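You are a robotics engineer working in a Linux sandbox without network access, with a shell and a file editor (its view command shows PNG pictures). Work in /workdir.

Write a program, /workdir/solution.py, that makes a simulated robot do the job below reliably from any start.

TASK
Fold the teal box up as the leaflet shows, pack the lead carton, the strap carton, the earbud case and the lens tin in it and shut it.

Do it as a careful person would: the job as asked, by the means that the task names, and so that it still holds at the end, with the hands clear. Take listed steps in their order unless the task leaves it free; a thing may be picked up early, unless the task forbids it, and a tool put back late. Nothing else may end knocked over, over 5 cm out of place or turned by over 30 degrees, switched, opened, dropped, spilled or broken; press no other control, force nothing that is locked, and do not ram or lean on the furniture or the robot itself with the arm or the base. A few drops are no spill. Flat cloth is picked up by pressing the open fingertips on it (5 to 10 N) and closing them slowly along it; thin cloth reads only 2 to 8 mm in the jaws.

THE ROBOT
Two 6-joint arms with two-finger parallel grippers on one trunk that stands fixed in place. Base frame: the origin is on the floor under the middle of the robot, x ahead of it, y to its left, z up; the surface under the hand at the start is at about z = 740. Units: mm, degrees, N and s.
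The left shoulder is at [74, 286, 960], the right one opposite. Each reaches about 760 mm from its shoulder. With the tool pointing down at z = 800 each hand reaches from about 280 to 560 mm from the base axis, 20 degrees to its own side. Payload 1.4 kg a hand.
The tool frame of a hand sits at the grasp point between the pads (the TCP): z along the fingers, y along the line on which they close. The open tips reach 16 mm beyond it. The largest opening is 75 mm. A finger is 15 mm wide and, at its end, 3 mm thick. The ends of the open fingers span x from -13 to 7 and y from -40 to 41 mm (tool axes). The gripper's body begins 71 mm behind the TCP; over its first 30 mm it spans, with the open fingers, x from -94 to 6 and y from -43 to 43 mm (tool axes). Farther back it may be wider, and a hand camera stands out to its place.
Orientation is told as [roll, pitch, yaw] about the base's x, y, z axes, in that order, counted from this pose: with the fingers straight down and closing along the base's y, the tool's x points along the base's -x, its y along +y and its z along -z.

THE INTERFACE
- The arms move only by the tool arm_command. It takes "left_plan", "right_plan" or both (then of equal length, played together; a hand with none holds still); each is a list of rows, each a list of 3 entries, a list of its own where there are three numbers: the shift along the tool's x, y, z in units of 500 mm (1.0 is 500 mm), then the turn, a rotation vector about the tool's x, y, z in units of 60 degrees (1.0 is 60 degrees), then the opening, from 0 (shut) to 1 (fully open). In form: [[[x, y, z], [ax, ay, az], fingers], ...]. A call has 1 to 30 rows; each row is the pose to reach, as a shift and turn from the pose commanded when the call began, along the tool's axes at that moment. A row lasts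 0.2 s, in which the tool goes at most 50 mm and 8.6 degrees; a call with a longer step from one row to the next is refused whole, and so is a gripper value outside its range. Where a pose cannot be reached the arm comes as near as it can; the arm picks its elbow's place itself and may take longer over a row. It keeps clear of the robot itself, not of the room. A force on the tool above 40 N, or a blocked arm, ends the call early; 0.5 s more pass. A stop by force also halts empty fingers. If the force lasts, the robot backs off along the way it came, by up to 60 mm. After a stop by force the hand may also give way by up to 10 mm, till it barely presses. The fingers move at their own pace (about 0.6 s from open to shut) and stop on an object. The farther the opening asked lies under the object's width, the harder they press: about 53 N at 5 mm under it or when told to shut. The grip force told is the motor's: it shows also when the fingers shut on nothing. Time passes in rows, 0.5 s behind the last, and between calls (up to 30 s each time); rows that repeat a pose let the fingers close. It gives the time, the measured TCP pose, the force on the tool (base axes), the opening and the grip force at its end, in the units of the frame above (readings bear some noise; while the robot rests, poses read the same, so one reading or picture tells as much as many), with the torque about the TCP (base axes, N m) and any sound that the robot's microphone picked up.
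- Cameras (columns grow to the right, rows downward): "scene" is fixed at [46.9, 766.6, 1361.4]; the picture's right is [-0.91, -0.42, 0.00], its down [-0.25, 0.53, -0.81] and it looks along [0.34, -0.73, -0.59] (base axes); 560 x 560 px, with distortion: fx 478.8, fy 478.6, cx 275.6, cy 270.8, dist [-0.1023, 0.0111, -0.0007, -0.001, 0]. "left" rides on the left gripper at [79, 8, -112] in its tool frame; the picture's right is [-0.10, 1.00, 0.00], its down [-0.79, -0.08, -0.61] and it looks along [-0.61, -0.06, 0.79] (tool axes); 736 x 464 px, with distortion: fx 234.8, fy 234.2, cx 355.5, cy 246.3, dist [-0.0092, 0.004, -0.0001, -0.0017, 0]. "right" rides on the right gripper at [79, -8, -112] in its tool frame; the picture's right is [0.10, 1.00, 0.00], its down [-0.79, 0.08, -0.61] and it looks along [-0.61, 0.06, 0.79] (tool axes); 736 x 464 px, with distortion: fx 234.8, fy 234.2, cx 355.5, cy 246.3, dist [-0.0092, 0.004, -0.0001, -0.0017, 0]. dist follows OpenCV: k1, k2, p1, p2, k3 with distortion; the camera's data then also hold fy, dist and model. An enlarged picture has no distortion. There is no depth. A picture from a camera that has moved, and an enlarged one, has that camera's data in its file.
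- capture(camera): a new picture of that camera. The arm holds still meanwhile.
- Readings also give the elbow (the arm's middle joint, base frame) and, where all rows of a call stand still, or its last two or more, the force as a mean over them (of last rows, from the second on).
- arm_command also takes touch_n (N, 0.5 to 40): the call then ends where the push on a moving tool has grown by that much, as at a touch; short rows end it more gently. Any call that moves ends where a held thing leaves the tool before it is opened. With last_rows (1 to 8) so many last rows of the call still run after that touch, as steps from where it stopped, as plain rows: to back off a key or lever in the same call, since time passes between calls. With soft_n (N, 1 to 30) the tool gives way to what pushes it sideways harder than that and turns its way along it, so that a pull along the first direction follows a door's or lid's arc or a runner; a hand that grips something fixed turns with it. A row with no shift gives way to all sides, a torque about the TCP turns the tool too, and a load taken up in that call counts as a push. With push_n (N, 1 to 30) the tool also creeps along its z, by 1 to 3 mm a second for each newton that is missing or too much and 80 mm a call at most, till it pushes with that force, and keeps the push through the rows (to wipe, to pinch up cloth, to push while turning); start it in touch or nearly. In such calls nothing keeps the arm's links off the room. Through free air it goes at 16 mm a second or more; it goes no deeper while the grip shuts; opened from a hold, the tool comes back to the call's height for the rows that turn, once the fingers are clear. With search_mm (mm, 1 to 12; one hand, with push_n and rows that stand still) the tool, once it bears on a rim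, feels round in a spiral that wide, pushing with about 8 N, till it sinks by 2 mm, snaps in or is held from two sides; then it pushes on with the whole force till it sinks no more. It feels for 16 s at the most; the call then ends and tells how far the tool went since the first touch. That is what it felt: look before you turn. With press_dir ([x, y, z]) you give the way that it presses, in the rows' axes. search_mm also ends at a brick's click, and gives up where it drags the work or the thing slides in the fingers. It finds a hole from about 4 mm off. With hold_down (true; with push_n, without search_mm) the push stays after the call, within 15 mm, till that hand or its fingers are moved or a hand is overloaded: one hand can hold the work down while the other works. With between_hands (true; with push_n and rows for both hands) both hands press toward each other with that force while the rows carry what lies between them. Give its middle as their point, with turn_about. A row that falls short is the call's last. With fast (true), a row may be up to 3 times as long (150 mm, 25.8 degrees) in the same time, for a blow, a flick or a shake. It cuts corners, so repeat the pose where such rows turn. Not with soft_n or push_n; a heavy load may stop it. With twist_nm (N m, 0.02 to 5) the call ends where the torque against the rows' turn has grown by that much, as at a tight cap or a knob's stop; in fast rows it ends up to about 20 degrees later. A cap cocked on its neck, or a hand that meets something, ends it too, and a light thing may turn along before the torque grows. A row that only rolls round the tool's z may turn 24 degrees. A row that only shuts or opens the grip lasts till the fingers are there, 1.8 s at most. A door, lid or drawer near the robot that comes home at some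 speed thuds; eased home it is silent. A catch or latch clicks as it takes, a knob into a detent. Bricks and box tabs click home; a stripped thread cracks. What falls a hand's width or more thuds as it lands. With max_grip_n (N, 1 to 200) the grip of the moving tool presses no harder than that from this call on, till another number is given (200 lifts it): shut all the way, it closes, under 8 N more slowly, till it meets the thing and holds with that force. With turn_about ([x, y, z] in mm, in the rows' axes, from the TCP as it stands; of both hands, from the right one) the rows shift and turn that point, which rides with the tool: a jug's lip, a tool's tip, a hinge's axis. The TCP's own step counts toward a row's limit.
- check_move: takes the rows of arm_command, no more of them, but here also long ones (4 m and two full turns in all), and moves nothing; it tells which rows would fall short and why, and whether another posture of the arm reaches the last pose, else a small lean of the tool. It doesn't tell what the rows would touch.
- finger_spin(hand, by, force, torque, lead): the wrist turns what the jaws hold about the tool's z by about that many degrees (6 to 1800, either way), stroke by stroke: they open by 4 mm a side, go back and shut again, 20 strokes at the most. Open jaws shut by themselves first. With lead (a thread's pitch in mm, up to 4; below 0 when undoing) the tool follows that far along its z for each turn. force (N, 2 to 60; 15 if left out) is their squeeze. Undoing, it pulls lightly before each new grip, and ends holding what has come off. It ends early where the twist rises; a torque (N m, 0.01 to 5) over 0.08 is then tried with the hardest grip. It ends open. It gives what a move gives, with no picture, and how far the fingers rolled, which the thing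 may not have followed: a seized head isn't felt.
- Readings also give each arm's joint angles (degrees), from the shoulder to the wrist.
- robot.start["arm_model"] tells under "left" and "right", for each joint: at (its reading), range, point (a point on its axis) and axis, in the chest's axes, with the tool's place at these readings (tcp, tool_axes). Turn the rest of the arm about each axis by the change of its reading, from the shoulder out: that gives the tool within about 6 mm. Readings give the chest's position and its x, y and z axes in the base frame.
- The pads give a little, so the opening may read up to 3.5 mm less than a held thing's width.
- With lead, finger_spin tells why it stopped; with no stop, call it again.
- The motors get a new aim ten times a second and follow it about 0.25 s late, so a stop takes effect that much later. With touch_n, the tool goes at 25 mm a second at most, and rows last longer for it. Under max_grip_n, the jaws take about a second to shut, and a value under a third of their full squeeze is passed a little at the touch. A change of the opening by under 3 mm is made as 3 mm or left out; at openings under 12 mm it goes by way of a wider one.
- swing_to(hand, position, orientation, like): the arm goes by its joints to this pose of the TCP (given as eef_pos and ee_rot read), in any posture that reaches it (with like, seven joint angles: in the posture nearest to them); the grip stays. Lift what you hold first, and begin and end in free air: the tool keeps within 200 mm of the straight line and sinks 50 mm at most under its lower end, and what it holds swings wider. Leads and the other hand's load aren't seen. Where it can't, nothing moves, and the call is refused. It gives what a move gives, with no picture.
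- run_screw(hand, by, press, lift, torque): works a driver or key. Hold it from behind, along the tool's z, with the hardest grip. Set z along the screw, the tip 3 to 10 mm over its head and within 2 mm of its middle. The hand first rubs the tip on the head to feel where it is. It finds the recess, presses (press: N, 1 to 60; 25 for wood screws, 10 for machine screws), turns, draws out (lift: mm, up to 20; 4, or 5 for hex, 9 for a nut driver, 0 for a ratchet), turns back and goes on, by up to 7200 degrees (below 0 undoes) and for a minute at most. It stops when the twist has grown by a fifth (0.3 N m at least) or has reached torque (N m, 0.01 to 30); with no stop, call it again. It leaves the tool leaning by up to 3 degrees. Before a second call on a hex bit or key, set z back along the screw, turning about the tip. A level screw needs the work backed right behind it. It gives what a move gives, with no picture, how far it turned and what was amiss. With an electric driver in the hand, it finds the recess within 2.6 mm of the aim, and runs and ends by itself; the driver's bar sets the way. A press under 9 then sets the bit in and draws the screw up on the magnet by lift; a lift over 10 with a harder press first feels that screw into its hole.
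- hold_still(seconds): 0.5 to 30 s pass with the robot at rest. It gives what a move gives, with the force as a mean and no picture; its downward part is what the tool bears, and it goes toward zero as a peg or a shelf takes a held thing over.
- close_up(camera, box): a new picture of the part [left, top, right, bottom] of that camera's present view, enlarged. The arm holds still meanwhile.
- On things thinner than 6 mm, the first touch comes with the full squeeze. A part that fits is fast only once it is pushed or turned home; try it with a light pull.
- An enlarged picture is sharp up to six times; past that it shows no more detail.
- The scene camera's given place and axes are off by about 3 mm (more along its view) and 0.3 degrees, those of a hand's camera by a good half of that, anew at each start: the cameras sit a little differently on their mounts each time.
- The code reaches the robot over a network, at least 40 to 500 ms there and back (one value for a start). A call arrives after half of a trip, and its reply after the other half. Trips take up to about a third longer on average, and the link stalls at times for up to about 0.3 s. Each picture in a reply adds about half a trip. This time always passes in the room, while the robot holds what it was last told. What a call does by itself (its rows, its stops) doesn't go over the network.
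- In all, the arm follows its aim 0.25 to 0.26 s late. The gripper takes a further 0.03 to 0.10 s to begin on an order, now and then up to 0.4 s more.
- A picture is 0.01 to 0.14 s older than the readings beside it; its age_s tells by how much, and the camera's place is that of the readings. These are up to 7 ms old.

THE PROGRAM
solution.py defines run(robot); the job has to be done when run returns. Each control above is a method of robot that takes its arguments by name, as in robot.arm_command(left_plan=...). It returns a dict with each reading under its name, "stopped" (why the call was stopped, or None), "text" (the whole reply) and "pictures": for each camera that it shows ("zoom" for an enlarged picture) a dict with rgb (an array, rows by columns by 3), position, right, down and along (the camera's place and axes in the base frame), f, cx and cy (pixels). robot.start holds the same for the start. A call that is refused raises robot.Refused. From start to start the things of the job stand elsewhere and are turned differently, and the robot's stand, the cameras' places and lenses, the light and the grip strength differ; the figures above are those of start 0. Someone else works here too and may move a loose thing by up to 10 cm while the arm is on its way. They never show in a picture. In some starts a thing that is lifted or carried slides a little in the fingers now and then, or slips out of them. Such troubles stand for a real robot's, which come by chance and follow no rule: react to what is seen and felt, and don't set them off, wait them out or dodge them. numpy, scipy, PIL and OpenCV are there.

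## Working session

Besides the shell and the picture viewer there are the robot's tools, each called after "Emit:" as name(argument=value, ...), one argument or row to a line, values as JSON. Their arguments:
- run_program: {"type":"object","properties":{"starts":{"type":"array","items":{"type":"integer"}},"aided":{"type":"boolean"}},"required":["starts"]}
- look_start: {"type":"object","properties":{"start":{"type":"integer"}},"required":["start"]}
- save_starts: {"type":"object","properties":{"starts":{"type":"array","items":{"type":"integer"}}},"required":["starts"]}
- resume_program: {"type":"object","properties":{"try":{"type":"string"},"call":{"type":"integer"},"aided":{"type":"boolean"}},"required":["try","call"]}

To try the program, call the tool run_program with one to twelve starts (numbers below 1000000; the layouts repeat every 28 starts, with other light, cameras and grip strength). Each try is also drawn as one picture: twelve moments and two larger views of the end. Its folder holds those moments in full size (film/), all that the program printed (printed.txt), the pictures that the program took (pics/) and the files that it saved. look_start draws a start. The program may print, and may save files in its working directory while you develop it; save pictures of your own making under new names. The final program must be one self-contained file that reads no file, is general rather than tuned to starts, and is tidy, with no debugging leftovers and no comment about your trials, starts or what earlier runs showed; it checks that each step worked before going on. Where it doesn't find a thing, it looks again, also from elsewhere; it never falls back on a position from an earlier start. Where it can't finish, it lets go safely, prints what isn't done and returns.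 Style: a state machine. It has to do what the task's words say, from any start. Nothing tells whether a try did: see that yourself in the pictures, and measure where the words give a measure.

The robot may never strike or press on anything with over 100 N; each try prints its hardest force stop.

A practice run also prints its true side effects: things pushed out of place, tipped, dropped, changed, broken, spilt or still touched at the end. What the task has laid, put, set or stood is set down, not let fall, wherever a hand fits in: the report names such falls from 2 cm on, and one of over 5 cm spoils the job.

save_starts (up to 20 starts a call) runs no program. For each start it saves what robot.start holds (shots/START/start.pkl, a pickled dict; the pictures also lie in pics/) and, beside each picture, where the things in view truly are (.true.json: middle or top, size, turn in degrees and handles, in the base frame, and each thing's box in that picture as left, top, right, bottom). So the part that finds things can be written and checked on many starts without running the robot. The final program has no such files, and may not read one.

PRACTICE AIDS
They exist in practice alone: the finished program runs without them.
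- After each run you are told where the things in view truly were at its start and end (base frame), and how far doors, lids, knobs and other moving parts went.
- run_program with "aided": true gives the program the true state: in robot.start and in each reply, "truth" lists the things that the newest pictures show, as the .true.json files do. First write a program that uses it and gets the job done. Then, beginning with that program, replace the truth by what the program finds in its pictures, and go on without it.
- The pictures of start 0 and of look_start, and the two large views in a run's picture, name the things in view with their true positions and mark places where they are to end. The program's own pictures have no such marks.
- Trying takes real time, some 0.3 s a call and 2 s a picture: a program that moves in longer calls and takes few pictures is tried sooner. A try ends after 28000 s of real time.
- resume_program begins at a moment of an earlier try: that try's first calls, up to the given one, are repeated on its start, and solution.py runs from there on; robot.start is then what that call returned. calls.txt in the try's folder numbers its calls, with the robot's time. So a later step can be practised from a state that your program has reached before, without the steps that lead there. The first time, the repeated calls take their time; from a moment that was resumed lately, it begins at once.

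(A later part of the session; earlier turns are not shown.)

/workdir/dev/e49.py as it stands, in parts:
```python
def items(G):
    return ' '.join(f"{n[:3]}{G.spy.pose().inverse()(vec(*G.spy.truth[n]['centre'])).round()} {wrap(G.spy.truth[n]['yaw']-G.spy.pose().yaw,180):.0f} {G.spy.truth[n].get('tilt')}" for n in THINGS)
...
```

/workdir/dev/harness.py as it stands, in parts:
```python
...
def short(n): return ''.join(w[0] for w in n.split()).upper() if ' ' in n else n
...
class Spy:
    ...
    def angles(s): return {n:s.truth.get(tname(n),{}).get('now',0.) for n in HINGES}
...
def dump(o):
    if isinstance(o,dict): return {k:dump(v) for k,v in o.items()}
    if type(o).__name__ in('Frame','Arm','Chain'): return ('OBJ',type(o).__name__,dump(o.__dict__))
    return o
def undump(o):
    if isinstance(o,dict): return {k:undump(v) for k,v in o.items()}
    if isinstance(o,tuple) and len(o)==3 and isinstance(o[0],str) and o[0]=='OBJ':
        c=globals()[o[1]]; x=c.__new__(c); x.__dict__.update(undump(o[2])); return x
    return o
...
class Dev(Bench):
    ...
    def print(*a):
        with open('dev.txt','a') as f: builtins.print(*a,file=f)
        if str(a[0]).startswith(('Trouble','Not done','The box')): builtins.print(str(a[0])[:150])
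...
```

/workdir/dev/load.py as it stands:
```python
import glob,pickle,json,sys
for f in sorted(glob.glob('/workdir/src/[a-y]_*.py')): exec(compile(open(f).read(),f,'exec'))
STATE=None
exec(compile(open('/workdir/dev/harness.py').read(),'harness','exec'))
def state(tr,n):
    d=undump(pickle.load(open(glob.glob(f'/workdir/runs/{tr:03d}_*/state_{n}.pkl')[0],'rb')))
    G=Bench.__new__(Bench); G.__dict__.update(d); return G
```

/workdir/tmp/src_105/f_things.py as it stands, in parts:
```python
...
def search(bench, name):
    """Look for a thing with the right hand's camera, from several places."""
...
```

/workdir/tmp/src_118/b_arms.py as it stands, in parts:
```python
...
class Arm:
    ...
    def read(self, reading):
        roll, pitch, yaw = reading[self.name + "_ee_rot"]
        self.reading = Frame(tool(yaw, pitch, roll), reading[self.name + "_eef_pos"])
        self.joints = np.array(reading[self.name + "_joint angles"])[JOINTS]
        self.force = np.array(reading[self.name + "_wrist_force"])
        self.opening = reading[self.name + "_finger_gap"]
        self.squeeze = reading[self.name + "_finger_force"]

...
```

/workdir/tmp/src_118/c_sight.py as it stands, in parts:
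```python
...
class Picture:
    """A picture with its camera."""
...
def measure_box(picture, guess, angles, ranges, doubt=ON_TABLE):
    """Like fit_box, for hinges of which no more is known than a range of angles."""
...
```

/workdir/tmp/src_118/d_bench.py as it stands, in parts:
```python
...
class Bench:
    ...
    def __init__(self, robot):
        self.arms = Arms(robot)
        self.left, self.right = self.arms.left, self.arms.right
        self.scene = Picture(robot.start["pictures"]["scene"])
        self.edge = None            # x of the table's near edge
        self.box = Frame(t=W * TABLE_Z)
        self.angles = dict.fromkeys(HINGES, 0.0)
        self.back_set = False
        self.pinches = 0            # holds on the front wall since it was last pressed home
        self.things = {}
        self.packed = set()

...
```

```bash
cd /workdir; sed -n 1,330p src/e_folds.py
```

```text
# -------------------------------------------------------------------- folds

NEAR = -U               # the box's side that faces the robot while it is folded

STANDS = 76.0           # angle from which a side wall or an ear counts as folded
WING_IN = 82.0          # the same for a wing

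# Where the box stands for each step (x, y, turn), for a table's edge at each x of EDGES.
EDGES = (210, 300, 350)
STANCES = {
    "left side": ((390, 160, 30), (469, 160, 30), (507, 160, 40)),
    "right side": ((380, 160, 30), (385, 160, 30), (444, 160, 40)),
    "back ears": ((375, 130, -5), (378, 130, -5), (408, 135, -3)),
    "front ears": ((376, 25, -15), (380, 25, -15), (400, 10, -16)),
    "front": ((380, 22, -7), (380, 22, -7), (402, 22, -7)),
    "lid": ((420, -40, 0),) * 3,
    "left wing": ((502, -58, 13),) * 3,
    "right wing": ((440, -30, 32),) * 3,
}
BLANK_STANCES = list(STANCES)[:5]       # in these the front wall still lies on the table
BLANK = np.concatenate(card_outlines(dict.fromkeys(HINGES, 0.0)))


def stance(bench, name):
    return Frame.on_table(*(np.interp(bench.edge, EDGES, values) for values in zip(*STANCES[name])))


def short_of_leaflet(bench, pose):
    """The pose, drawn towards the robot till the flat blank keeps off the back of the table."""
    limit = max(595, bench.edge + 355, bench.box(BLANK)[:, 0].max())
    return Frame(t=-U * max(pose(BLANK)[:, 0].max() - limit, 0)) @ pose


def set_up(bench, name):
    """Make room, and bring the box to where a step needs it, by a side wall that stands."""
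    goal = stance(bench, name)

    def way(option):
        grip = side_grip(*option)
        return [grip.at(back=55), grip.at(), *bench.on_the_way(grip.at(), goal)[::-1], bench.on_the_way(grip.at(back=55), goal)[-1]]

    def side_grip(wall, lean, side):
        return Grip(bench, wall, PANELS[wall].hinge + PANELS[wall].outward * 36, PANELS[wall].outward, V * side, lean)

    clear_way(bench)
    for _ in range(3):
        distance, angle = apart(bench.box, goal)
        if distance < 13 and angle < 4:
            return
        walls = [wall for wall in ("left side", "right side") if bench.angles[wall] > STANDS - 6]
        grip = side_grip(*bench.choose(bench.left, way, product(walls, (10, 20, 0, 30), (1, -1))))
        grasp(bench, bench.left, grip)
        bench.carry(bench.left, goal)
        let_go(bench, bench.left, grip, {})
        bench.locate()
    raise Trouble("the box does not come to its place")


class Grip:
    """A hold on a panel by its two faces, given as it would be on the flat blank."""

    def __init__(self, bench, name, spot, come_from, camera_side, lean):
        self.bench, self.name = bench, name
        z = -come_from * cos(lean) - camera_side * sin(lean)
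        x = camera_side * cos(lean) - come_from * sin(lean)
        self.frame = Frame(np.array([x, np.cross(z, x), z]).T, vec(*spot[:2], CARD / 2))

    def at(self, angles={}, gap=0.0, push=ZERO, back=0.0):
        """The way point for these angles of the hinges, drawn back along the fingers."""
        frame = self.bench.panel(self.name, **angles) @ self.frame
        return At(frame(-W * back), frame.R, gap, push)

    def ready(self, angles={}, back=0.0):
        """The way point for open fingers about the panel as it stands, with the hand turned as for these angles."""
        return drawn_back(self.at(angles, 44.0)._replace(tip=self.at().tip), back)


class Flap:
    """A panel that lies on the table, with the place on its free edge where a hand takes it."""

    def __init__(self, hinges, edge, camera_side):
        self.hinges, self.name, self.camera_side = hinges, list(hinges)[-1], camera_side   # hinges: shares of a bend
        root = PANELS[list(hinges)[0]]
        self.edge, self.out, self.axis = vec(*edge[:2], 0), root.outward, root.axis
        self.length = (self.edge - root.hinge) @ self.out

    def bent(self, angle):
        return {name: angle * share for name, share in self.hinges.items()}

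    def angle(self, bench):
        return sum(bench.angles[name] for name in self.hinges)

    def edge_at(self, bench, angle):
        return bench.panel(self.name, **self.bent(angle))(self.edge)

    def measure(self, bench, arm, low, high):
        others = self.angle(bench) - bench.angles[self.name]
        bench.look(arm, {self.name: (low - others, high - others)})
        bench.angles.update(self.bent(self.angle(bench)))


def pinch_up(bench, arm, flap):
    """Raise a flap's edge: one fingertip holds the card down, the other takes the edge up."""
    length, out = flap.length, flap.out
    wide = min(OPEN, length + 23)

    def outer(roll, gap, height=0.0, force=0.0, share=1.0):
        at = finger(flap.edge + out * 7 + W * (height + 6 * sin(lean)),
                    turn(flap.axis, roll) @ leaning(flap.camera_side, lean), out, gap, -W * force)
        return at._replace(lever=at.lever * share)

    def inner(roll, force, gap=length - 8, share=1.0):
        tip = flap.edge - out * (span - 7) + W * (CARD + 6 * sin(lean) + 3 * sin(max(roll, 0)))
        at = finger(tip, turn(flap.axis, roll) @ leaning(flap.camera_side, lean), -out, span, -W * force)
        return at._replace(gap=gap, lever=at.lever * share)

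    span = length + 16
    for top, lean in product((36, 32, 28, 24, 20), (0, 6, 12, 18, 24)):
        if arm.reaches(bench.box, [outer(-3, wide, 60), outer(-6, wide, force=9), inner(-2, 23), inner(top, 23)]):
            break
    else:
        raise Trouble(f"the {arm.name} hand cannot reach the edge of the {flap.name}")
    bench.travel(arm, outer(-3, wide, 60))
    bench.look(arm)
    bench.move(arm, outer(-3, wide, 9))
    bench.arms.settle(arm)
    bench.bear_down(arm, outer(-3, wide, share=0), 9)
    bench.move(arm, outer(-3, length + 7, force=9, share=0), outer(-6, length + 7, force=9),
               outer(-6, span, force=9), outer(-2, span, force=9, share=0))
    force = bench.bear_down(arm, inner(-2, 0, span, 0.7), 23)
    bench.move(arm, *[inner(-2, force, share=0.7)] * 4, inner(0, force), inner(5, force), spin=2, max_grip_n=9)
    note("squeeze", top, lean, arm.opening - length, arm.squeeze, arm.force)
    span = arm.opening
    if span > length - 4:
        bench.move(arm, inner(7, force), inner(top, force), spin=2, max_grip_n=15)
        note("rolled", arm.opening - length, arm.squeeze, arm.force)
        bench.wait()
        bench.move(arm, inner(top * KEPT, force), spin=4)
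    bench.move(arm, At(gap=wide, push=-W * 8), At(push=ZERO), max_grip_n=200)
    bench.move(arm, At(bench.tip(arm) + out * 8 + W * 25), outer(0, wide, 70))
    bench.angles.update(flap.bent(top * KEPT))
    flap.measure(bench, arm, 0, 50)


def take(bench, arm, flap, tilt, lean):
    """Close the fingers on a raised flap while rising with it, till it lies between the pads."""
    start = flap.angle(bench) - 1
    R = turn(flap.axis, -tilt) @ leaning(flap.camera_side, lean)
    down = turn(flap.axis, -tilt) @ -W
    bite = min((flap.edge_at(bench, start)[2] - 6 * sin(abs(lean)) * cos(tilt) - 0.5) / cos(tilt), 14)
    wide = min(OPEN, flap.length * cos(start + tilt) + 16)

    def at(angle, gap, force=np.interp(start + tilt, (15, 45), (13, 4)), shift=ZERO):
        tip = flap.edge_at(bench, angle) + down * bite + shift
        return finger(tip, R, flap.out, gap, -W * force)._replace(lever=ZERO)

    bench.travel(arm, at(start, wide, 0, flap.out * 6 + W * 60))
    bench.look(arm)
    bench.move(arm, at(start, wide, 0, flap.out * 6 + W * 12))
    bench.arms.settle(arm)
    way, angle = [at(start, wide, 2, flap.out * 6), at(start, wide - 10)], start
    for gap in np.arange(wide - 14, 12, -3.5):
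        way.append(at(angle, gap))
        angle = max(start, np.degrees(np.arctan2(bite, gap) + np.arcsin(CARD / np.hypot(bite, gap))) - tilt)
    way += [at(min(angle + 5, 90 - tilt), 0.0)] * 3 + [at(90 - tilt, 0.0, 4)]
    bench.move(arm, *way, speed=4)
    note("taken", bite, arm.opening, arm.squeeze, arm.force)
    bench.check_grip(arm)
    bench.angles.update(flap.bent(90 - tilt))
    return Grip(bench, flap.name, flap.edge - flap.out * bite, flap.out, flap.camera_side, lean)


def grasp(bench, arm, grip, angles={}, back=55.0):
    """Come at a standing panel along the fingers, and close them on it."""
    bench.travel(arm, grip.ready(angles, back))
    bench.look(arm)
    close_on(bench, arm, grip, angles)


def close_on(bench, arm, grip, angles):
    bench.move(arm, grip.ready(angles, 42), grip.ready(angles))
    bench.arms.settle(arm)
    bench.move(arm, *[grip.ready(angles)._replace(gap=0.0)] * 3, grip.at(angles), speed=8)
    bench.check_grip(arm)


def let_go(bench, arm, grip, angles, back=55.0, gap=30.0):
    """Follow the card as it springs back to these angles, open, and draw back."""
    bench.angles.update(angles)
    bench.move(arm, grip.at(), grip.at(gap=gap), grip.at(gap=gap), spin=5, speed=8)
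    bench.move(arm, grip.at(gap=gap, back=back))


def get_hold_of(bench, arm, flap):
    """Raise a flap's edge till a finger can get under it."""
    for _ in range(6):
        if flap.angle(bench) >= 11:
            return
        pinch_up(bench, arm, flap)
    raise Trouble(f"the edge of the {flap.name} does not come up")


def lay_over(bench, arm, grip, flap, hand_top, goal):
    """Fold a gripped wall inwards as far as the hand turns, then on with one finger, and come back."""
    name = flap.name
    radius = (grip.frame.t - PANELS[name].hinge) @ flap.out

    def force(angle):
        down = min(24, 6.0 * angle / (radius * (max(-cos(angle), 0) + 0.25 * sin(angle))))
        return -(W + 0.22 * flap.out) * down

    def tight(angle, share):
        return grip.at({name: angle}, push=force(angle) * share)

    def loose(angle):
        back = turn(flap.axis, angle) @ -W
        return finger(grip.at({name: angle}).tip + back * CARD / 2, grip.at({name: hand_top}).R, back, 14, force(angle))

    first = bench.angles[name]
    bench.move(arm, *[tight(a, np.interp(a, (first, 110), (0.3, 1))) for a in np.linspace(first, hand_top, 6)[1:]], spin=4)
    bench.move(arm, *[loose(a) for a in np.linspace(hand_top + 4, goal, 5)], loose(goal), speed=3)
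    bench.wait()
    bench.move(arm, *[loose(a) for a in np.linspace(goal, hand_top, 4)[1:]], *[tight(hand_top, 0.7)] * 2, speed=4)
    bench.move(arm, *[tight(a, np.interp(a, (90, hand_top), (0.1, 0.7))) for a in np.linspace(hand_top, 90, 4)[1:]], spin=5)


def side_flap(name, camera_side):
    wall = PANELS[name]
    return Flap({name: 1.0}, wall.hinge + wall.outward * wall.length + camera_side * 25, camera_side)


def ears_of(side):
    return [name for name in HINGES if PANELS[name].parent == side]


def take_options(bench, flap, tilt, lean):
    """Way points that stand for those of taking a flap."""
    R = turn(flap.axis, -tilt) @ leaning(flap.camera_side, lean)
    return [At(flap.edge - flap.out * 25, R, push=-W * 13), At(flap.edge - flap.out * 25 + W * 70, R)]


def turning(bench):
    """The poses through which the blank goes, anticlockwise, till its lid points to the left."""
    yaws = np.linspace(bench.box.yaw % 360, 348, 9)[1:] if abs(bench.box.yaw) > 60 else ()
    return [short_of_leaflet(bench, Frame.on_table(max(400, bench.edge + 150), 170, yaw)) for yaw in yaws]


def turn_round(bench):
    """Turn a blank whose lid points to the right, by the side wall that faces the robot."""
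    arm, flap, poses = bench.left, side_flap("right side", -V), turning(bench)

    def way(option):
        held = Grip(bench, flap.name, flap.edge - flap.out * 10, flap.out, -V, option[1]).at({flap.name: 98})
        return take_options(bench, flap, *option) + [bench.on_the_way(held, pose)[-1] for pose in poses]

    clear_way(bench)
    get_hold_of(bench, arm, flap)
    grip = take(bench, arm, flap, *bench.choose(arm, way, product((15, 8, 0), (0, -8, -16, 8))))
    bench.angles[flap.name] = 98
    bench.move(arm, grip.at(push=ZERO))
    for pose in poses:
        bench.carry(arm, pose)
    let_go(bench, arm, grip, {}, gap=44.0)
    bench.angles[flap.name] *= KEPT


def fold_side(bench, name):
    """Stand a side wall up."""
    arm, flap, goal = bench.left, side_flap(name, V), stance(bench, name)

    def way(option):
        hand_top, tilt, lean = option
        grip = Grip(bench, name, flap.edge - flap.out * 10, flap.out, V, lean)
        return [bench.on_the_way(grip.at({name: hand_top}), goal)[-1], *take_options(bench, flap, tilt, lean)]

    if name == "right side" or flap.angle(bench) > STANDS - 6:
        set_up(bench, name)
    else:
        clear_way(bench)
        edge = np.clip(bench.box(flap.edge), (max(300, bench.edge + 30), 60, 0), (370, 240, TABLE_Z))
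        bench.slide(short_of_leaflet(bench, Frame(bench.box.R, edge - bench.box.R @ flap.edge)).t)
    get_hold_of(bench, arm, flap)
    hand_top, tilt, lean = bench.choose(arm, way, product((135, 130, 125, 120), (15, 8, 0), (0, 8, 16, 24)))
    note("side", hand_top, tilt, lean)
    if flap.angle(bench) > 62:
        grip = Grip(bench, name, flap.edge - flap.out * 10, flap.out, V, lean)
        grasp(bench, arm, grip, {name: max(flap.angle(bench), 80)})
        bench.angles[name] = max(flap.angle(bench), 80)
    else:
        grip = take(bench, arm, flap, tilt, lean)
    if max(vec(*apart(bench.box, goal)) / (15, 5)) > 1:
        bench.carry(arm, goal)
    farthest = 155
    for last_round in (False, False, True):
        lay_over(bench, arm, grip, flap, hand_top, farthest)
        let_go(bench, arm, grip, {name: 88, **dict.fromkeys(ears_of(name), -20)})
        bench.look(arm, {name: (60, 104), **dict.fromkeys(ears_of(name), (-60, 10))})
        if last_round or bench.angles[name] > 84.5:
            return
        farthest += min(90 - bench.angles[name], 11)
        close_on(bench, arm, grip, {})


def twist_plan(bench, arm, name, spot, come_from, goal, leans):
    """The grip with which the hand turns a standing panel farthest towards the goal, and its first and last angle."""
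    angle, outward = bench.angles[name], PANELS[name].outward
    plans = []
    for lean, ahead, camera_side in product(leans, (0, 15, 28), (outward, -outward)):
        grip = Grip(bench, name, spot, come_from, camera_side, lean)
        first = last = angle + np.clip(goal - angle, -ahead, ahead)
        if arm.reaches(bench.box, [grip.ready({name: first}, 50), grip.ready({name: first}), grip.at({name: first})]):
            for further in np.linspace(first, goal, int(abs(goal - first) / 8) + 2)[1:]:
                if not arm.reaches(bench.box, [grip.at({name: further})]):
                    break
                last = further
            if last == goal:
                return grip, first, last
            plans.append((grip, first, last))
    if not plans:
        raise Trouble(f"the {arm.name} hand cannot reach the {name}")
    return min(plans, key=lambda plan: abs(goal - plan[2]))


def twist(bench, arm, grip, first, last):
    """Turn a gripped panel on its crease, let the crease set, and let the panel go."""
    name, rest = grip.name, max(last * KEPT, first)
    note(name, first, last, np.degrees(np.arcsin(grip.frame.R[:, 2] @ PANELS[name].outward)))
    bench.move(arm, *[grip.at({name: angle}) for angle in np.linspace(first, last, 12)], grip.at({name: last}))
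```

```bash
cd /workdir; sed -n 331,620p src/e_folds.py
```

```text
    bench.wait()
    note("twisted", arm.opening, (arm.joints - arm.aim)[-1])
    bench.check_grip(arm)
    bench.move(arm, *[grip.at({name: angle}) for angle in np.linspace(last, rest, 6)])
    let_go(bench, arm, grip, {name: rest}, back=50)


def fold_ear(bench, name):
    """Turn an ear inwards; the other hand holds the box."""
    ear, end = PANELS[name], name.split()[1]
    side = PANELS[ear.parent]
    arm, holder, held = (bench.right, bench.left, V * 200) if end == "front" else (bench.left, bench.right, vec(15, -160, 0))
    set_up(bench, end + " ears")
    bench.hold(holder, held, 12)
    for _ in range(2):
        if bench.angles[name] < STANDS + 4:
            spot = side.hinge + side.outward * 26 + ear.outward * 110
            grip, first, last = twist_plan(bench, arm, name, spot, side.outward, 150, (0, 10, -10, 20))
            grasp(bench, arm, grip, {name: first}, back=50)
            twist(bench, arm, grip, first, last)


ROLL_OVER = Flap({"top": 0.2, "inner": 0.8}, vec(0, -187.5), NEAR)


def hold_by_back(bench):
    """Have the left hand hold the box down, well away from the front wall; returns the force told."""
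    if bench.angles["back"] > 15:
        return bench.press_on(bench.left, At(vec(0, 50, CARD + 2), turn(U, -15) @ leaning(NEAR, 12), 0.0), 20)
    return bench.hold(bench.left, V * 110, 20, leans=(30, 35, 25, 20))


def raise_front(bench):
    """Fold the front wall up by the edge of its roll-over."""
    arm, holder, flap = bench.right, bench.left, ROLL_OVER

    def hinges(front, slope):
        return {"front": front, **flap.bent(slope - front)}

    def way(option):
        top, lean = option
        return take_options(bench, flap, 15, lean) + [
            Grip(bench, "inner", flap.edge - flap.out * 12, flap.out, NEAR, lean).at(hinges(90, top))]

    def at(front, slope, push, down):
        point = grip.at(hinges(front, slope), push=V * push - W * down)
        return point._replace(lever=bench.panel("front", front=front)(PANELS["top"].hinge) - point.tip)

    set_up(bench, "front")
    get_hold_of(bench, arm, flap)
    force = hold_by_back(bench)
    top, lean = bench.choose(arm, way, product((110, 105, 100, 95), (0, 8, 16, 24)))
    note("front", top, lean)
    grip = take(bench, arm, flap, 15, lean)
    up = [at(a, np.interp(a, (0, 45), (75, top)), np.interp(a, (0, 35), (0, 6)), 4) for a in range(9, 91, 9)]
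    bench.against(arm, up, holder, force, speed=4, spin=3)
    bench.wait(5)
    down = [at(a, top - (90 - a) * 0.6, np.interp(a, (53, 90), (0, 4)), 2) for a in (80, 70, 60, 53)]
    bench.against(arm, down, holder, force, speed=5, spin=4)
    let_go(bench, arm, grip, hinges(53, top - 22))
    bench.angles.update(front=43, top=8, inner=33)


# front wall, its top, inner wall, the finger's distance from the crease, the hand's tilt, its opening, its push
ROLL = ((62, 6, 40, 38, 20, 56, 1.5), (75, 8, 50, 38, 20, 56, 3), (83, 11, 62, 38, 20, 56, 3), (88, 15, 75, 38, 20, 56, 4),
        (90, 15, 95, 38, 15, 52, 5), (90, 15, 110, 39, 8, 46, 6), (90, 18, 125, 41, 0, 40, 6))


def roll_over(bench, arm, along):
    """Push the inner wall over the ears and down, with the front wall between the open fingers."""
    def rolling(front, top, inner, radius, tilt, gap, push, off=0.0):
        frame = bench.panel("inner", front=front, top=top, inner=inner)
        return finger(frame(along + V * (-136.3 - radius) - W * (off + 1.5)), turn(U, tilt) @ leaning(NEAR, -10),
                      V, gap, frame.R[:, 2] * push)

    now = [bench.angles["front"], *ROLL_OVER.bent(ROLL_OVER.angle(bench)).values()]
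    bench.travel(arm, rolling(*now, 60, 20, 56, 0, 15))
    bench.look(arm)
    bench.move(arm, rolling(*now, 38, 20, 56, 0, 12))
    bench.arms.settle(arm)
    bench.move(arm, rolling(*now, 38, 20, 56, 0), *[rolling(*np.maximum(now, stop[:3]), *stop[3:]) for stop in ROLL],
               speed=5, spin=3)


def astride_wall(height, gap, push=0.0, v=-73.4):
    """The way point for the fingers on both sides of the double wall; at its lowest the gripper's body bears on it."""
    R = leaning(NEAR, -25)
    return At(NEAR * 65 + vec(0, v, height), R, gap, -W * push, R @ vec(-85, 0, -87) * (height < 20))


def come_astride(bench):
    bench.travel(bench.right, astride_wall(90, 32.0))
    bench.look(bench.right)
    bench.move(bench.right, astride_wall(26, 32.0), speed=10)


def press_home(bench):
    """Press the double wall all the way down, with the fingers off it, and come away."""
    bench.move(bench.right, At(gap=17.0), At(), astride_wall(15, 17.0, 24), speed=3)
    bench.wait(3)
    bench.move(bench.right, astride_wall(22, 17.0), At(gap=26.0), At(), astride_wall(90, 26.0))
    bench.pinches = 0


def press_front(bench):
    """Each hold on the locked wall works it up a little; this undoes that."""
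    come_astride(bench)
    press_home(bench)


def lock_front(bench):
    """Roll the inner wall in, and press the double wall down till its tabs click home."""
    arm = bench.right
    set_up(bench, "front")
    hold_by_back(bench)
    if bench.angles["front"] < UPRIGHT:
        bench.arms.clicks = 0
        roll_over(bench, arm, NEAR * 65)
        bench.angles.update(front=55, top=20, inner=80)
        bench.move(arm, astride_wall(26, 30.0, 5, v=-66), speed=4)
    else:
        come_astride(bench)
    bench.move(arm, *[astride_wall(26, 0.0)] * 5, speed=4)
    note("pinched", arm.opening, bench.arms.clicks)
    if not 5 < arm.opening < 14:
        raise Trouble("the inner wall has not come in over the ears")
    bench.wait(3)
    bench.move(arm, *[At(gap=13.0)] * 3)
    for push in (14, 20, 24, 27, 27, 27):
        if bench.arms.clicks < 2:
            bench.move(arm, *[astride_wall(15, 13.0, push)] * 4, speed=3)
            bench.move(arm, *[At(gap=0.0)] * 5, *[At(gap=13.0)] * 5)
            note("press", push, arm.tip_in(bench.box).t, arm.force, arm.opening, bench.arms.clicks)
    press_home(bench)
    if bench.arms.clicks:
        bench.angles.update(LOCKED)


def on_front(gap=0.0, lean=15, along=0.0):
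    """The way point for a hold on the locked front wall."""
    return At(vec(along, -73.4, 26), leaning(NEAR, lean), gap, ZERO)


def take_front(bench, arm, at):
    bench.pinches += 1
    bench.travel(arm, drawn_back(at._replace(gap=40.0), 70))
    bench.look(arm)
    bench.move(arm, drawn_back(at._replace(gap=40.0), 45), at._replace(gap=40.0))
    bench.arms.settle(arm)
    bench.move(arm, *[at] * 4)
    bench.check_grip(arm, 9.0)


def leave_front(bench, arm, at):
    bench.move(arm, at, at._replace(gap=40.0), At(), At(), drawn_back(at._replace(gap=40.0), 70))


def present(bench, name):
    """Have the right hand hold the box by its front wall, where a step needs it."""
    arm = bench.right
    clear_way(bench)
    if bench.pinches > 4 and arm.reaches(bench.box, [astride_wall(CLEAR, 0.0), astride_wall(15, 0.0, 24)]):
        press_front(bench)
    take_front(bench, arm, on_front())
    bench.carry(arm, stance(bench, name))
    bench.move(arm, At(push=-W * 10))
    bench.check_grip(arm, 9.0)


def hands_off(bench):
    bench.park(bench.left)
    leave_front(bench, bench.right, on_front())


def stand_tray(bench):
    """Have the box stand where it is packed and shut, with the hands free."""
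    distance, angle = apart(bench.box, stance(bench, "lid"))
    if distance > 22 or angle > 7:
        present(bench, "lid")
        hands_off(bench)
        bench.locate()
    if bench.pinches:
        press_front(bench)
        bench.park(bench.right)


def crease_back(bench):
    """Tip the tray over the back wall's crease, so that the lid comes off the table."""
    arm, hinge = bench.left, PANELS["back"].hinge

    def tipped(at, angle, push=0.0):
        frame = Frame.about(hinge, turn(U, -angle)) @ Frame(at.R, at.tip)
        return At(frame.t, frame.R, at.gap, -W * push, hinge - frame.t)

    def way(option):
        at = on_front(0.0, *option)
        return drawn_back(at, 70), at, tipped(at, 40), tipped(at, 80)

    set_up(bench, "front")
    at = on_front(0.0, *bench.choose(arm, way, product((15, 20, 25, 10), (-20, -40))))
    take_front(bench, arm, at)
    bench.move(arm, *[tipped(at, a, 1 + a * 0.11) for a in range(8, 81, 8)], speed=12, spin=4)
    bench.wait()
    bench.move(arm, *[tipped(at, a, max(0, (a - 45) / 4)) for a in range(70, -1, -10)], speed=14, spin=5)
    leave_front(bench, arm, at)
    bench.angles["back"] = 33


def behind_lid(bench, back, lid, distance, slope, push=0.0, off=0.0):
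    """The way point for the shut fingertips on the lid's outside, that far from its crease."""
    frame = bench.panel("lid", back=back, lid=lid)
    return At(frame(vec(0, 129.7 + distance, -3 - off)), turn(U, slope - 90) @ leaning(NEAR, 30), 0.0, frame.R[:, 2] * push)


def go_behind_lid(bench, distance):
    """Bring the left hand's fingertips close behind the lid."""
    arm, near = bench.left, behind_lid(bench, bench.angles["back"], bench.angles["lid"], distance, 21, off=16)
    away = drawn_back(near, 165 - distance / 2)
    bench.travel(arm, bench.drawn_in(arm, away._replace(tip=away.tip + V * 20)), 210)
    bench.move(arm, drawn_back(near, 60), near)


def raise_back(bench):
    """Stand the back wall up by the lid, and let its crease set."""
    arm = bench.left
    present(bench, "lid")
    go_behind_lid(bench, 120)
    back, lid = bench.angles["back"], bench.angles["lid"]
    way = [(back, lid, 120, 21, 0), (50, 5, 110, 22, 1), (70, 15, 80, 25, 2), (80, 21, 60, 28, 3), (90, 26, 48, 30, 3.5)]
    bench.move(arm, *[behind_lid(bench, *stop) for stop in way], speed=10)
    bench.wait()
    way = [(70, 20, 70, 25, 1), (50, 15, 100, 22, 0), (35, 8, 120, 21, 0)]
    bench.move(arm, *[behind_lid(bench, *stop) for stop in way], speed=14)
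    bench.move(arm, drawn_back(behind_lid(bench, *way[-1]), 100))
    bench.angles.update(back=44, lid=10)
    bench.back_set = True
    bench.rise(arm, 250)
    hands_off(bench)


def off_lid_edge(bench, grip, angles, gap):
    """The way point in front of a grip on the lid's edge, as far from it as the arm reaches."""
    def way(option):
        return [grip.at(angles, gap, back=option[0])._replace(tip=grip.at(angles, back=option[0]).tip + NEAR * option[1])]

    return way(bench.choose(bench.left, way, product((110, 95, 80, 65, 50), (0, 20, -20))))[0]


def take_lid_edge(bench, grip, angles):
    """Close the left hand on a panel that hangs on the lid."""
    arm = bench.left
    bench.arms.swing(bench.box, {arm: off_lid_edge(bench, grip, angles, 44.0)})
    close_on(bench, arm, grip, angles)


def fold_wing(bench, name):
    """Turn a wing in, so far that it will slip inside the side wall; the hand leans so as not to jam on the lid."""
    arm = bench.left
    present(bench, name)
    for _ in range(2):
        if bench.angles[name] < WING_IN:
            grip, first, last = twist_plan(bench, arm, name, PANELS[name].outward * 122 + V * 238, V, 152, (-15, -8, 0))
            take_lid_edge(bench, grip, {name: first})
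            twist(bench, arm, grip, first, last)
            bench.move(arm, off_lid_edge(bench, grip, {}, 30.0))
    hands_off(bench)


def fold_flap(bench):
    """Crease the lid's flap so far only that it will still press on the inner wall."""
    arm, grip, names = bench.left, Grip(bench, "flap", vec(0, 300), V, NEAR, 20), ("back", "lid", "flap")
    present(bench, "lid")
    take_lid_edge(bench, grip, {})
    first, last, rest = vec(*[bench.angles[name] for name in names]), vec(22, 3, 104), vec(34, 9, 57)
    bench.move(arm, *[grip.at(dict(zip(names, stop))) for stop in np.linspace(first, last, 7)[1:]], speed=15)
    bench.wait(5)
    bench.move(arm, *[grip.at(dict(zip(names, stop))) for stop in np.linspace(last, rest, 4)[1:]])
    let_go(bench, arm, grip, dict(zip(names, rest)), back=40, gap=36.0)
    bench.move(arm, At(bench.tip(arm) + vec(-30, 70, 30), turn(U, -45) @ grip.at().R))
    hands_off(bench)
```

```bash
cd /workdir; cat dev/harness.py; echo ------; cat dev/v.py; echo ------; cat dev/t58.py; echo -----; cat dev/mk.py; cat dev/ed.py; ls runs | tail -15; ls runs/118_start17 | head -30
```

```text
import pickle,io
np.set_printoptions(precision=1,suppress=True,linewidth=160)
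TN={'front':'front wall','top':'wall top','inner':'inner wall','back':'back wall','flap':'lid flap','left wing':'left lid wing','right wing':'right lid wing'}
def tname(n): return 'teal box '+TN.get(n,n)
def short(n): return ''.join(w[0] for w in n.split()).upper() if ' ' in n else n
def fmt(a,lim=1.5): return ' '.join(f'{short(k)}={v:.0f}' for k,v in a.items() if abs(v)>lim)
def jerr(h,r):
    try: a=getattr(DEV,h); q=np.array(r[h+'_joint angles'])[JOINTS]; return f'q={q.round().astype(int)} e={q-a.aim}'
    except NameError: return ''
class Spy:
    """counts calls and keeps the truth"""
    def __init__(s,robot,n=0):
        s.robot=robot; s.start=robot.start; s.Refused=robot.Refused; s.n=n; s.truth={}; s.last=robot.start; s.clock=0; s.note(robot.start)
    def note(s,r):
        if r.get('truth'):
            s.fresh={t['name']:t for t in r['truth']}; s.truth.update(s.fresh)
    def __getattr__(s,k):
        def f(**a):
            r=getattr(s.robot,k)(**a); s.n+=1; s.last=r; s.clock=r.get('clock',s.clock); s.note(r); s.log(k,a,r); return r
        return f
    def log(s,k,a,r):
        if k!='arm_command': return
        with open('log.txt','a') as f:
            for h in HANDS:
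                if h+'_plan' in a: f.write(f"{s.n} {h[0]} n={len(a[h+'_plan'])} p={r[h+'_eef_pos']} r={r[h+'_ee_rot']} F={r[h+'_wrist_force']} g={r[h+'_finger_gap']},{r[h+'_finger_force']} {jerr(h,r)} {r['stopped'] or ''} {[l for l in r['text'].splitlines() if 'sound' in l or 'heard' in l] or ''}\n")
    def angles(s): return {n:s.truth.get(tname(n),{}).get('now',0.) for n in HINGES}
    def seen(s): return {n:s.fresh[tname(n)]['now'] for n in HINGES if tname(n) in s.fresh}
    def pose(s):
        b=s.truth['teal box']; return Frame.on_table(*b['centre'][:2],b['yaw'])
def dump(o):
    if isinstance(o,dict): return {k:dump(v) for k,v in o.items()}
    if type(o).__name__ in('Frame','Arm','Chain'): return ('OBJ',type(o).__name__,dump(o.__dict__))
    return o
def undump(o):
    if isinstance(o,dict): return {k:undump(v) for k,v in o.items()}
    if isinstance(o,tuple) and len(o)==3 and isinstance(o[0],str) and o[0]=='OBJ':
        c=globals()[o[1]]; x=c.__new__(c); x.__dict__.update(undump(o[2])); return x
    return o
def draw(picture,pose,angles,name=None):
    im=cv2.resize(((picture.rgb[...,::-1]/255.)**.8*255).astype(np.uint8),None,fx=2,fy=2,interpolation=cv2.INTER_CUBIC)
    rim=visible_rim(picture,panel_frames(pose,angles)); o=find_edges(picture,rim,2)
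    for p,d in zip(rim.pixels,o): cv2.circle(im,tuple(np.round((p*2+.5)*8).astype(int)),12,(0,255,255) if abs(d)<1.2 else (0,0,255),-1,cv2.LINE_AA,3)
    if name: cv2.imwrite(name,im)
    return im
def note(*a): print('    ',*[np.round(x,1) if not isinstance(x,str) else x for x in a])
class Dev(Bench):
    def __init__(s,robot):
        if STATE:
            d=undump(pickle.loads(STATE)); spy=Spy(robot,d.pop('n')); spy.truth={**d.pop('truth'),**spy.truth}
            s.arms=Arms.__new__(Arms); s.arms.robot=spy; s.__dict__.update(d); s.arms.left,s.arms.right=s.left,s.right; s.left.chain.low[2]=s.right.chain.low[2]=30; s.arms.clicks=d.get('clicks',0); s.arms.scene_correction=d['scene_correction']; s.__dict__.setdefault('pinches',0); s.left.__dict__.setdefault('astray',False); s.right.__dict__.setdefault('astray',False); s.__dict__.setdefault('things',{}); s.__dict__.setdefault('packed',set()); s.__dict__.setdefault('edge',195); s.scene=Picture(dict(s.scene,rgb=np.zeros((560,560,3),np.uint8))); s.scene.camera=s.arms.scene_correction@s.scene.camera
        else:
            spy=Spy(robot); Bench.__init__(s,spy); 
        s.spy=spy; global DEV; DEV=s
    def mark(s,name=''):
        d={k:v for k,v in s.__dict__.items() if k not in('spy','arms')}; d['scene']={k:v for k,v in s.scene.data.items() if k!='rgb'}
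        pickle.dump(dump(dict(d,n=s.spy.n,truth=s.spy.truth,clicks=s.arms.clicks,scene_correction=s.arms.scene_correction,state=name)),open(f'state_{s.spy.n}.pkl','wb')); print(f'== {name} [{s.spy.n}] t={s.spy.clock:.0f}')
    def tell(s):
        b=s.spy.truth.get('teal box')
        return f"{fmt({k:v for k,v in s.spy.seen().items() if k in SHOWN},-1 if len(SHOWN)<6 else 1.5)} {np.array(b['centre']).astype(int)} {b['yaw']} {b.get('tilt') or ''}" if b else ''
    def look(s,arm,ranges={},**k):
        global measure_box
        real=measure_box; box={}
        def spy(P,*a):
            f=real(P,*a); box['f']=f; draw(P,f.pose,f.angles,f'fit_{s.spy.n:03d}.jpg')
            pickle.dump(dump(dict(data=P.data,camera=P.camera,pose=a[0],angles=a[1],ranges=a[2],truth=s.spy.angles(),fresh=s.spy.seen())),open(f'look_{s.spy.n:03d}.pkl','wb')); return f
        measure_box=spy
        try: return Bench.look(s,arm,ranges,**k)
        finally:
            measure_box=real; f=box.get('f')
            if f and (ranges or VERBOSE or f.share<.55): print(f'[{s.spy.n}] {arm.name[0]} {f.matched} {f.share:.2f}',fmt({n:f.angles[n] for n in ranges},-1),'| true',fmt({k:v for k,v in s.spy.seen().items() if k in ranges},-1) if f.share>=.55 else s.tell())
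    def locate(s,ranges={}):
        global measure_box
        real=measure_box; box={}
        def spy(P,*a):
            f=real(P,*a); box['f']=f; draw(P,f.pose,f.angles,f'fit_{s.spy.n:03d}.jpg')
            pickle.dump(dump(dict(data=P.data,camera=P.camera,pose=a[0],angles=a[1],ranges=a[2],truth=s.spy.angles(),fresh=s.spy.seen())),open(f'look_{s.spy.n:03d}.pkl','wb')); return f
        measure_box=spy
        s.expected=dict(s.angles)
        try: return Bench.locate(s,ranges)
        finally:
            measure_box=real; f=box.get('f')
            if f and s.spy.truth:
                T=s.spy.pose(); e=(s.arms.scene_correction.inverse()(s.box.t)-T.t)[:2]; ey=wrap(s.box.yaw-T.yaw); wrong={k:v-f.angles[k] for k,v in s.spy.seen().items() if k in ranges}
                print(f'[{s.spy.n}] S {f.share:.2f}',s.box.t[:2].astype(int),round(s.box.yaw),'err',e.round(),round(ey),fmt({n:f.angles[n] for n in ranges},-1),'| off',fmt(wrong,7))
    def examine(s,ranges,views):
        global measure_box
        real=measure_box
        def spy(P,*a):
            f=real(P,*a)
            if P.width>700 and P.height<500:
                draw(P,f.pose,f.angles,f'fit_{s.spy.n:03d}.jpg')
                pickle.dump(dump(dict(data=P.data,camera=P.camera,pose=a[0],angles=a[1],ranges=a[2],truth=s.spy.angles(),fresh=s.spy.seen())),open(f'view_{s.spy.n:03d}.pkl','wb'))
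                T=s.spy.angles(); print(f'[{s.spy.n}] V {f.matched} {f.share:.2f}',' '.join(f"{short(n)}={f.angles[n]:.0f}/{T[n]:.0f}{'' if n in s.spy.seen() else '?'}" for n in list(ranges)+['top']*('front' in ranges)),'| off',fmt({k:v-f.angles[k] for k,v in s.spy.seen().items() if k not in ranges},6))
            return f
        measure_box=spy
        try: return Bench.examine(s,ranges,views)
        finally: measure_box=real
    def peek(s,say='',arm=None):
        s.arms.picture((arm or s.left).name); print(f'[{s.spy.n}]',say,s.tell())
    def zoom(s,say='',p=(0,0,30),size=380):
        P=s.scene; q=s.box(vec(*p)); c=P.project(q[None])[0]
        h=max(47,size/2*P.focal[0]/P.camera.inverse()(q)[2]); c=np.clip(c,h,560-h)
        s.arms.picture('scene',[c[0]-h,c[1]-h,c[0]+h,c[1]+h]); print(f'[{s.spy.n}]',say,s.tell())
    def stepwise(s,on=True):
        real=Bench.move
        def move(arm,*way,**o):
            for at in way: real(s,arm,at,**o); s.show(arm)
        s.move=move if on else real.__get__(s)
    def show(s,arm,say=''):
        a,b=arm.tip_in(s.box),arm.aim_in(s.box)
        print(f'   {say} {arm.name[0]} tip',a.t,'err',a.t-b.t,'F',s.box.R.T@arm.force,'gap',arm.opening)
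VERBOSE=False; SHOWN=HINGES
_init=Picture.__init__
def _keep(s,data): _init(s,data); s.data=data
Picture.__init__=_keep
def quiet():
    global print
    import builtins
    def print(*a):
        with open('dev.txt','a') as f: builtins.print(*a,file=f)
        if str(a[0]).startswith(('Trouble','Not done','The box')): builtins.print(str(a[0])[:150])
def full(robot,first='find the box',last=None):
    quiet()
    G=Dev(robot)
    if STATE: first=first or G.state
    def wrap_(name,st):
        def act(b): b.mark(name); st.action(b)
        return st._replace(action=act)
    for k in STATES: STATES[k]=wrap_(k,STATES[k])
    while last and list(STATES)[-1]!=last: STATES.popitem()
    carry_out(G,first); G.mark('end'); return G
def traced(G,fname,every=1,cam=None,zoom=None):
    """run the moves inside the named function piecewise, with the truth"""
    real=globals()[fname]
    def f(*a,**k):
        def move(arm,*way,**o):
            for i in range(0,len(way),every):
                Bench.move(G,arm,*way[i:i+every],**o); t,b=arm.tip_in(G.box),arm.aim_in(G.box)
                if zoom:
                    P=G.scene; q=G.box(vec(*zoom[0])); c=P.project(q[None])[0]; h=max(47,zoom[1]/2*P.focal[0]/P.camera.inverse()(q)[2]); c=np.clip(c,h,560-h); G.arms.picture('scene',[c[0]-h,c[1]-h,c[0]+h,c[1]+h])
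                else: G.arms.picture(cam or arm.name)
                print(G.spy.n,G.tell(),'tip',t.t.round(),'e',(t.t-b.t).round(),'F',(G.box.R.T@arm.force).round(),'g',arm.opening)
        G.move=move
        try: return real(*a,**k)
        finally: del G.move
    globals()[fname]=f
------
"""errors of the close measures in a run"""
import sys,glob,re,collections,numpy as np
E=collections.defaultdict(list); bad=[]
for d in sorted(glob.glob(f'/workdir/runs/{sys.argv[1]}_start*')):
    st=''
    for l in open(d+'/dev.txt'):
        if l.startswith('=='): st=l[3:l.index('[')].strip()
        m=re.match(r'\[(\d+)\] V (\d+) ([\d.]+) (.*)\| off(.*)',l)
        if m:
            for n,a,b,q in re.findall(r'(\w+)=(-?\d+)/(-?\d+)(\??)',m[4]):
                if n=='top': continue
                e=int(a)-int(b)
                if not q or n not in('lid',): E[st,n].append(e)
                if abs(e)>9 and not(q and n in('LW','RW','flap') and st.startswith('shut')): bad.append(f"{d.split('start')[1]}:{m[1]} {st[-14:]} {n}={a}/{b}{q} s{m[3]}")
for (st,n),v in E.items(): print(f'{st[-18:]:18} {n:5} n={len(v):2} med {np.median(v):4.0f} [{min(v)},{max(v)}]',end=' | ' if 1 else '\n')
print(); print('; '.join(bad))
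------
"""merit curves: t58.py try:start:n hinge lo hi"""
exec(open('/workdir/dev/load.py').read())
import sys
t,s,n=sys.argv[1].split(':'); f=glob.glob(f'runs/{int(t):03d}_start{s}/[vl]*_{int(n):03d}.pkl')[-1]
d=undump(pickle.load(open(f,'rb'))); P=Picture(d['data']); P.camera=d['camera']; name=sys.argv[2]
fit=measure_box(P,d['pose'],d['angles'],d['ranges']); print(fmt({k:fit.angles[k] for k in d['ranges']},-1),'| exp',fmt({k:d['angles'][k] for k in d['ranges']},-1),'| true',fmt({k:d['truth'][k] for k in d['ranges']},-1),fit.matched,round(fit.share,2))
sp=spot_checks(P); out=[]
for a in range(int(sys.argv[3]),int(sys.argv[4]),4):
    A={**fit.angles,name:a}; rim=visible_rim(P,panel_frames(fit.pose,A)); k=rim.panel==list(PANELS).index(name); o=find_edges(P,rim,3)[k]
    out.append(f'{a}:{agreement(P,sp,fit.pose,A,3):.0f}({(~np.isnan(o)).sum()}/{k.sum()})')
print(' '.join(out))
im=draw(P,fit.pose,{**fit.angles,name:d['truth'][name]}); cv2.imwrite('tmp/a.png',im)
-----
import sys,glob
st=None
if len(sys.argv)>2:
    t,s=sys.argv[2].split(':')
    st=open(f'runs/{int(t):03d}_start{s}/state_{sys.argv[3]}.pkl','rb').read()
src='\n\n\n'.join(open(f).read().strip('\n') for f in sorted(glob.glob('src/[a-y]_*.py')))+f'\nSTATE={st!r}\n'+open('dev/harness.py').read()+open(f'dev/{sys.argv[1]}.py').read()
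open('solution.py','w').write(src)
def sub(p,*pairs):
    p='/workdir/'+p; s=open(p).read()
    for a,b in pairs:
        assert a in s,(p,a)
        s=s.replace(a,b)
    open(p,'w').write(s)
def cut(p,a,b,new):
    p='/workdir/'+p; s=open(p).read(); i=s.index(a); j=s.index(b,i+1) if b else len(s)
    open(p,'w').write(s[:i]+new+s[j:])
115_start4
116_start44
117_start44
118_start1
118_start14
118_start16
118_start17
118_start2
118_start23
118_start25
118_start3
118_start5
118_start7
118_start8
118_start9
calls.txt
dev.txt
film
film.png
fit_004.jpg
fit_030.jpg
fit_032.jpg
fit_034.jpg
fit_077.jpg
fit_091.jpg
fit_095.jpg
fit_1000.jpg
fit_1004.jpg
fit_1008.jpg
fit_1011.jpg
fit_1018.jpg
fit_1025.jpg
fit_1036.jpg
fit_1039.jpg
fit_1044.jpg
fit_1055.jpg
fit_1059.jpg
fit_1073.jpg
fit_1080.jpg
fit_109.jpg
fit_1091.jpg
fit_1094.jpg
fit_1101.jpg
fit_1108.jpg
fit_1119.jpg
```

```bash
cd /workdir; cat dev/load.py; cat > dev/ev.py <<'EOF'
"""re-measure saved pictures: ev.py runs kinds(V,S,L) [filter-regex] ; stores tmp/ev_<tag>.pkl"""
exec(open('/workdir/dev/load.py').read())
import sys,time,collections,multiprocessing as mp,os
runs,kinds=sys.argv[1].split(','),sys.argv[2]; flt=sys.argv[3] if len(sys.argv)>3 else '.'
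jobs=[]
for r in runs:
    for d in sorted(glob.glob(f'/workdir/runs/{int(r):03d}_start*')):
        st=''
        for l in open(d+'/dev.txt'):
            if l.startswith('=='): st=l[3:l.index('[')].strip()
            m=re.match(r'\[(\d+)\] ([VSlr]) \d',l)
            if m:
                k=m[2] if m[2] in 'VS' else 'L'; f=f"{d}/{'view' if k=='V' else 'look'}_{int(m[1]):03d}.pkl"
                if k in kinds and re.search(flt,st) and os.path.exists(f): jobs.append((f"{r}:{d.split('start')[1]}:{m[1]}",k,st,f))
def do(j):
    cv2.setNumThreads(1)
    d=undump(pickle.load(open(j[3],'rb')))
    if not d['ranges']: return None
    P=Picture(d['data']); P.camera=d['camera']; t=time.process_time()
    f=measure_box(P,d['pose'],d['angles'],d['ranges'])
    return j[:3],{n:(f.angles[n],d['truth'][n],d['angles'][n],n in d['fresh']) for n in d['ranges']},f.matched,f.share,time.process_time()-t,d['truth']['front']
with mp.Pool(2) as p: R=[r for r in p.map(do,jobs,4) if r]
pickle.dump(R,open('tmp/ev.pkl','wb'))
E=collections.defaultdict(list); bad=[]
for (id_,k,st,),a,m,s,t,fr in R:
    if m<40 or s<.5: bad.append(f'{id_}{k} NG {m} {s:.2f}'); continue
    for n,(v,T,e,fresh) in a.items():
        if n=='inner' and fr>74 or not fresh and st.startswith('shut') and n not in('back','lid'): continue
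        key=k+' '+(short(n) if not st.startswith('shut') else 'shut '+short(n)); E[key].append(v-T)
        if abs(v-T)>12: bad.append(f"{id_}{k} {short(n)}={v:.0f}/{T:.0f}{'' if fresh else '?'}")
print(' | '.join(f'{k} n={len(v)} {np.median(v):.0f}±{np.percentile(np.abs(v-np.median(v)),80):.0f} b{(np.abs(v)>12).sum()}' for k,v in sorted(E.items())))
print('; '.join(bad)); print(len(R),'pictures',len(bad),'bad; cpu',np.mean([r[4] for r in R]).round(2),np.max([r[4] for r in R]).round(1))
EOF
export OMP_NUM_THREADS=1 OPENBLAS_NUM_THREADS=1; time python3 dev/ev.py 118 VL
```

```text
import glob,pickle,json,sys
for f in sorted(glob.glob('/workdir/src/[a-y]_*.py')): exec(compile(open(f).read(),f,'exec'))
STATE=None
exec(compile(open('/workdir/dev/harness.py').read(),'harness','exec'))
def state(tr,n):
    d=undump(pickle.load(open(glob.glob(f'/workdir/runs/{tr:03d}_*/state_{n}.pkl')[0],'rb')))
    G=Bench.__new__(Bench); G.__dict__.update(d); return G
Still running in the background as job /tmp/bash_jobs.1000/7d755bdfa480 (pid 14141).
```

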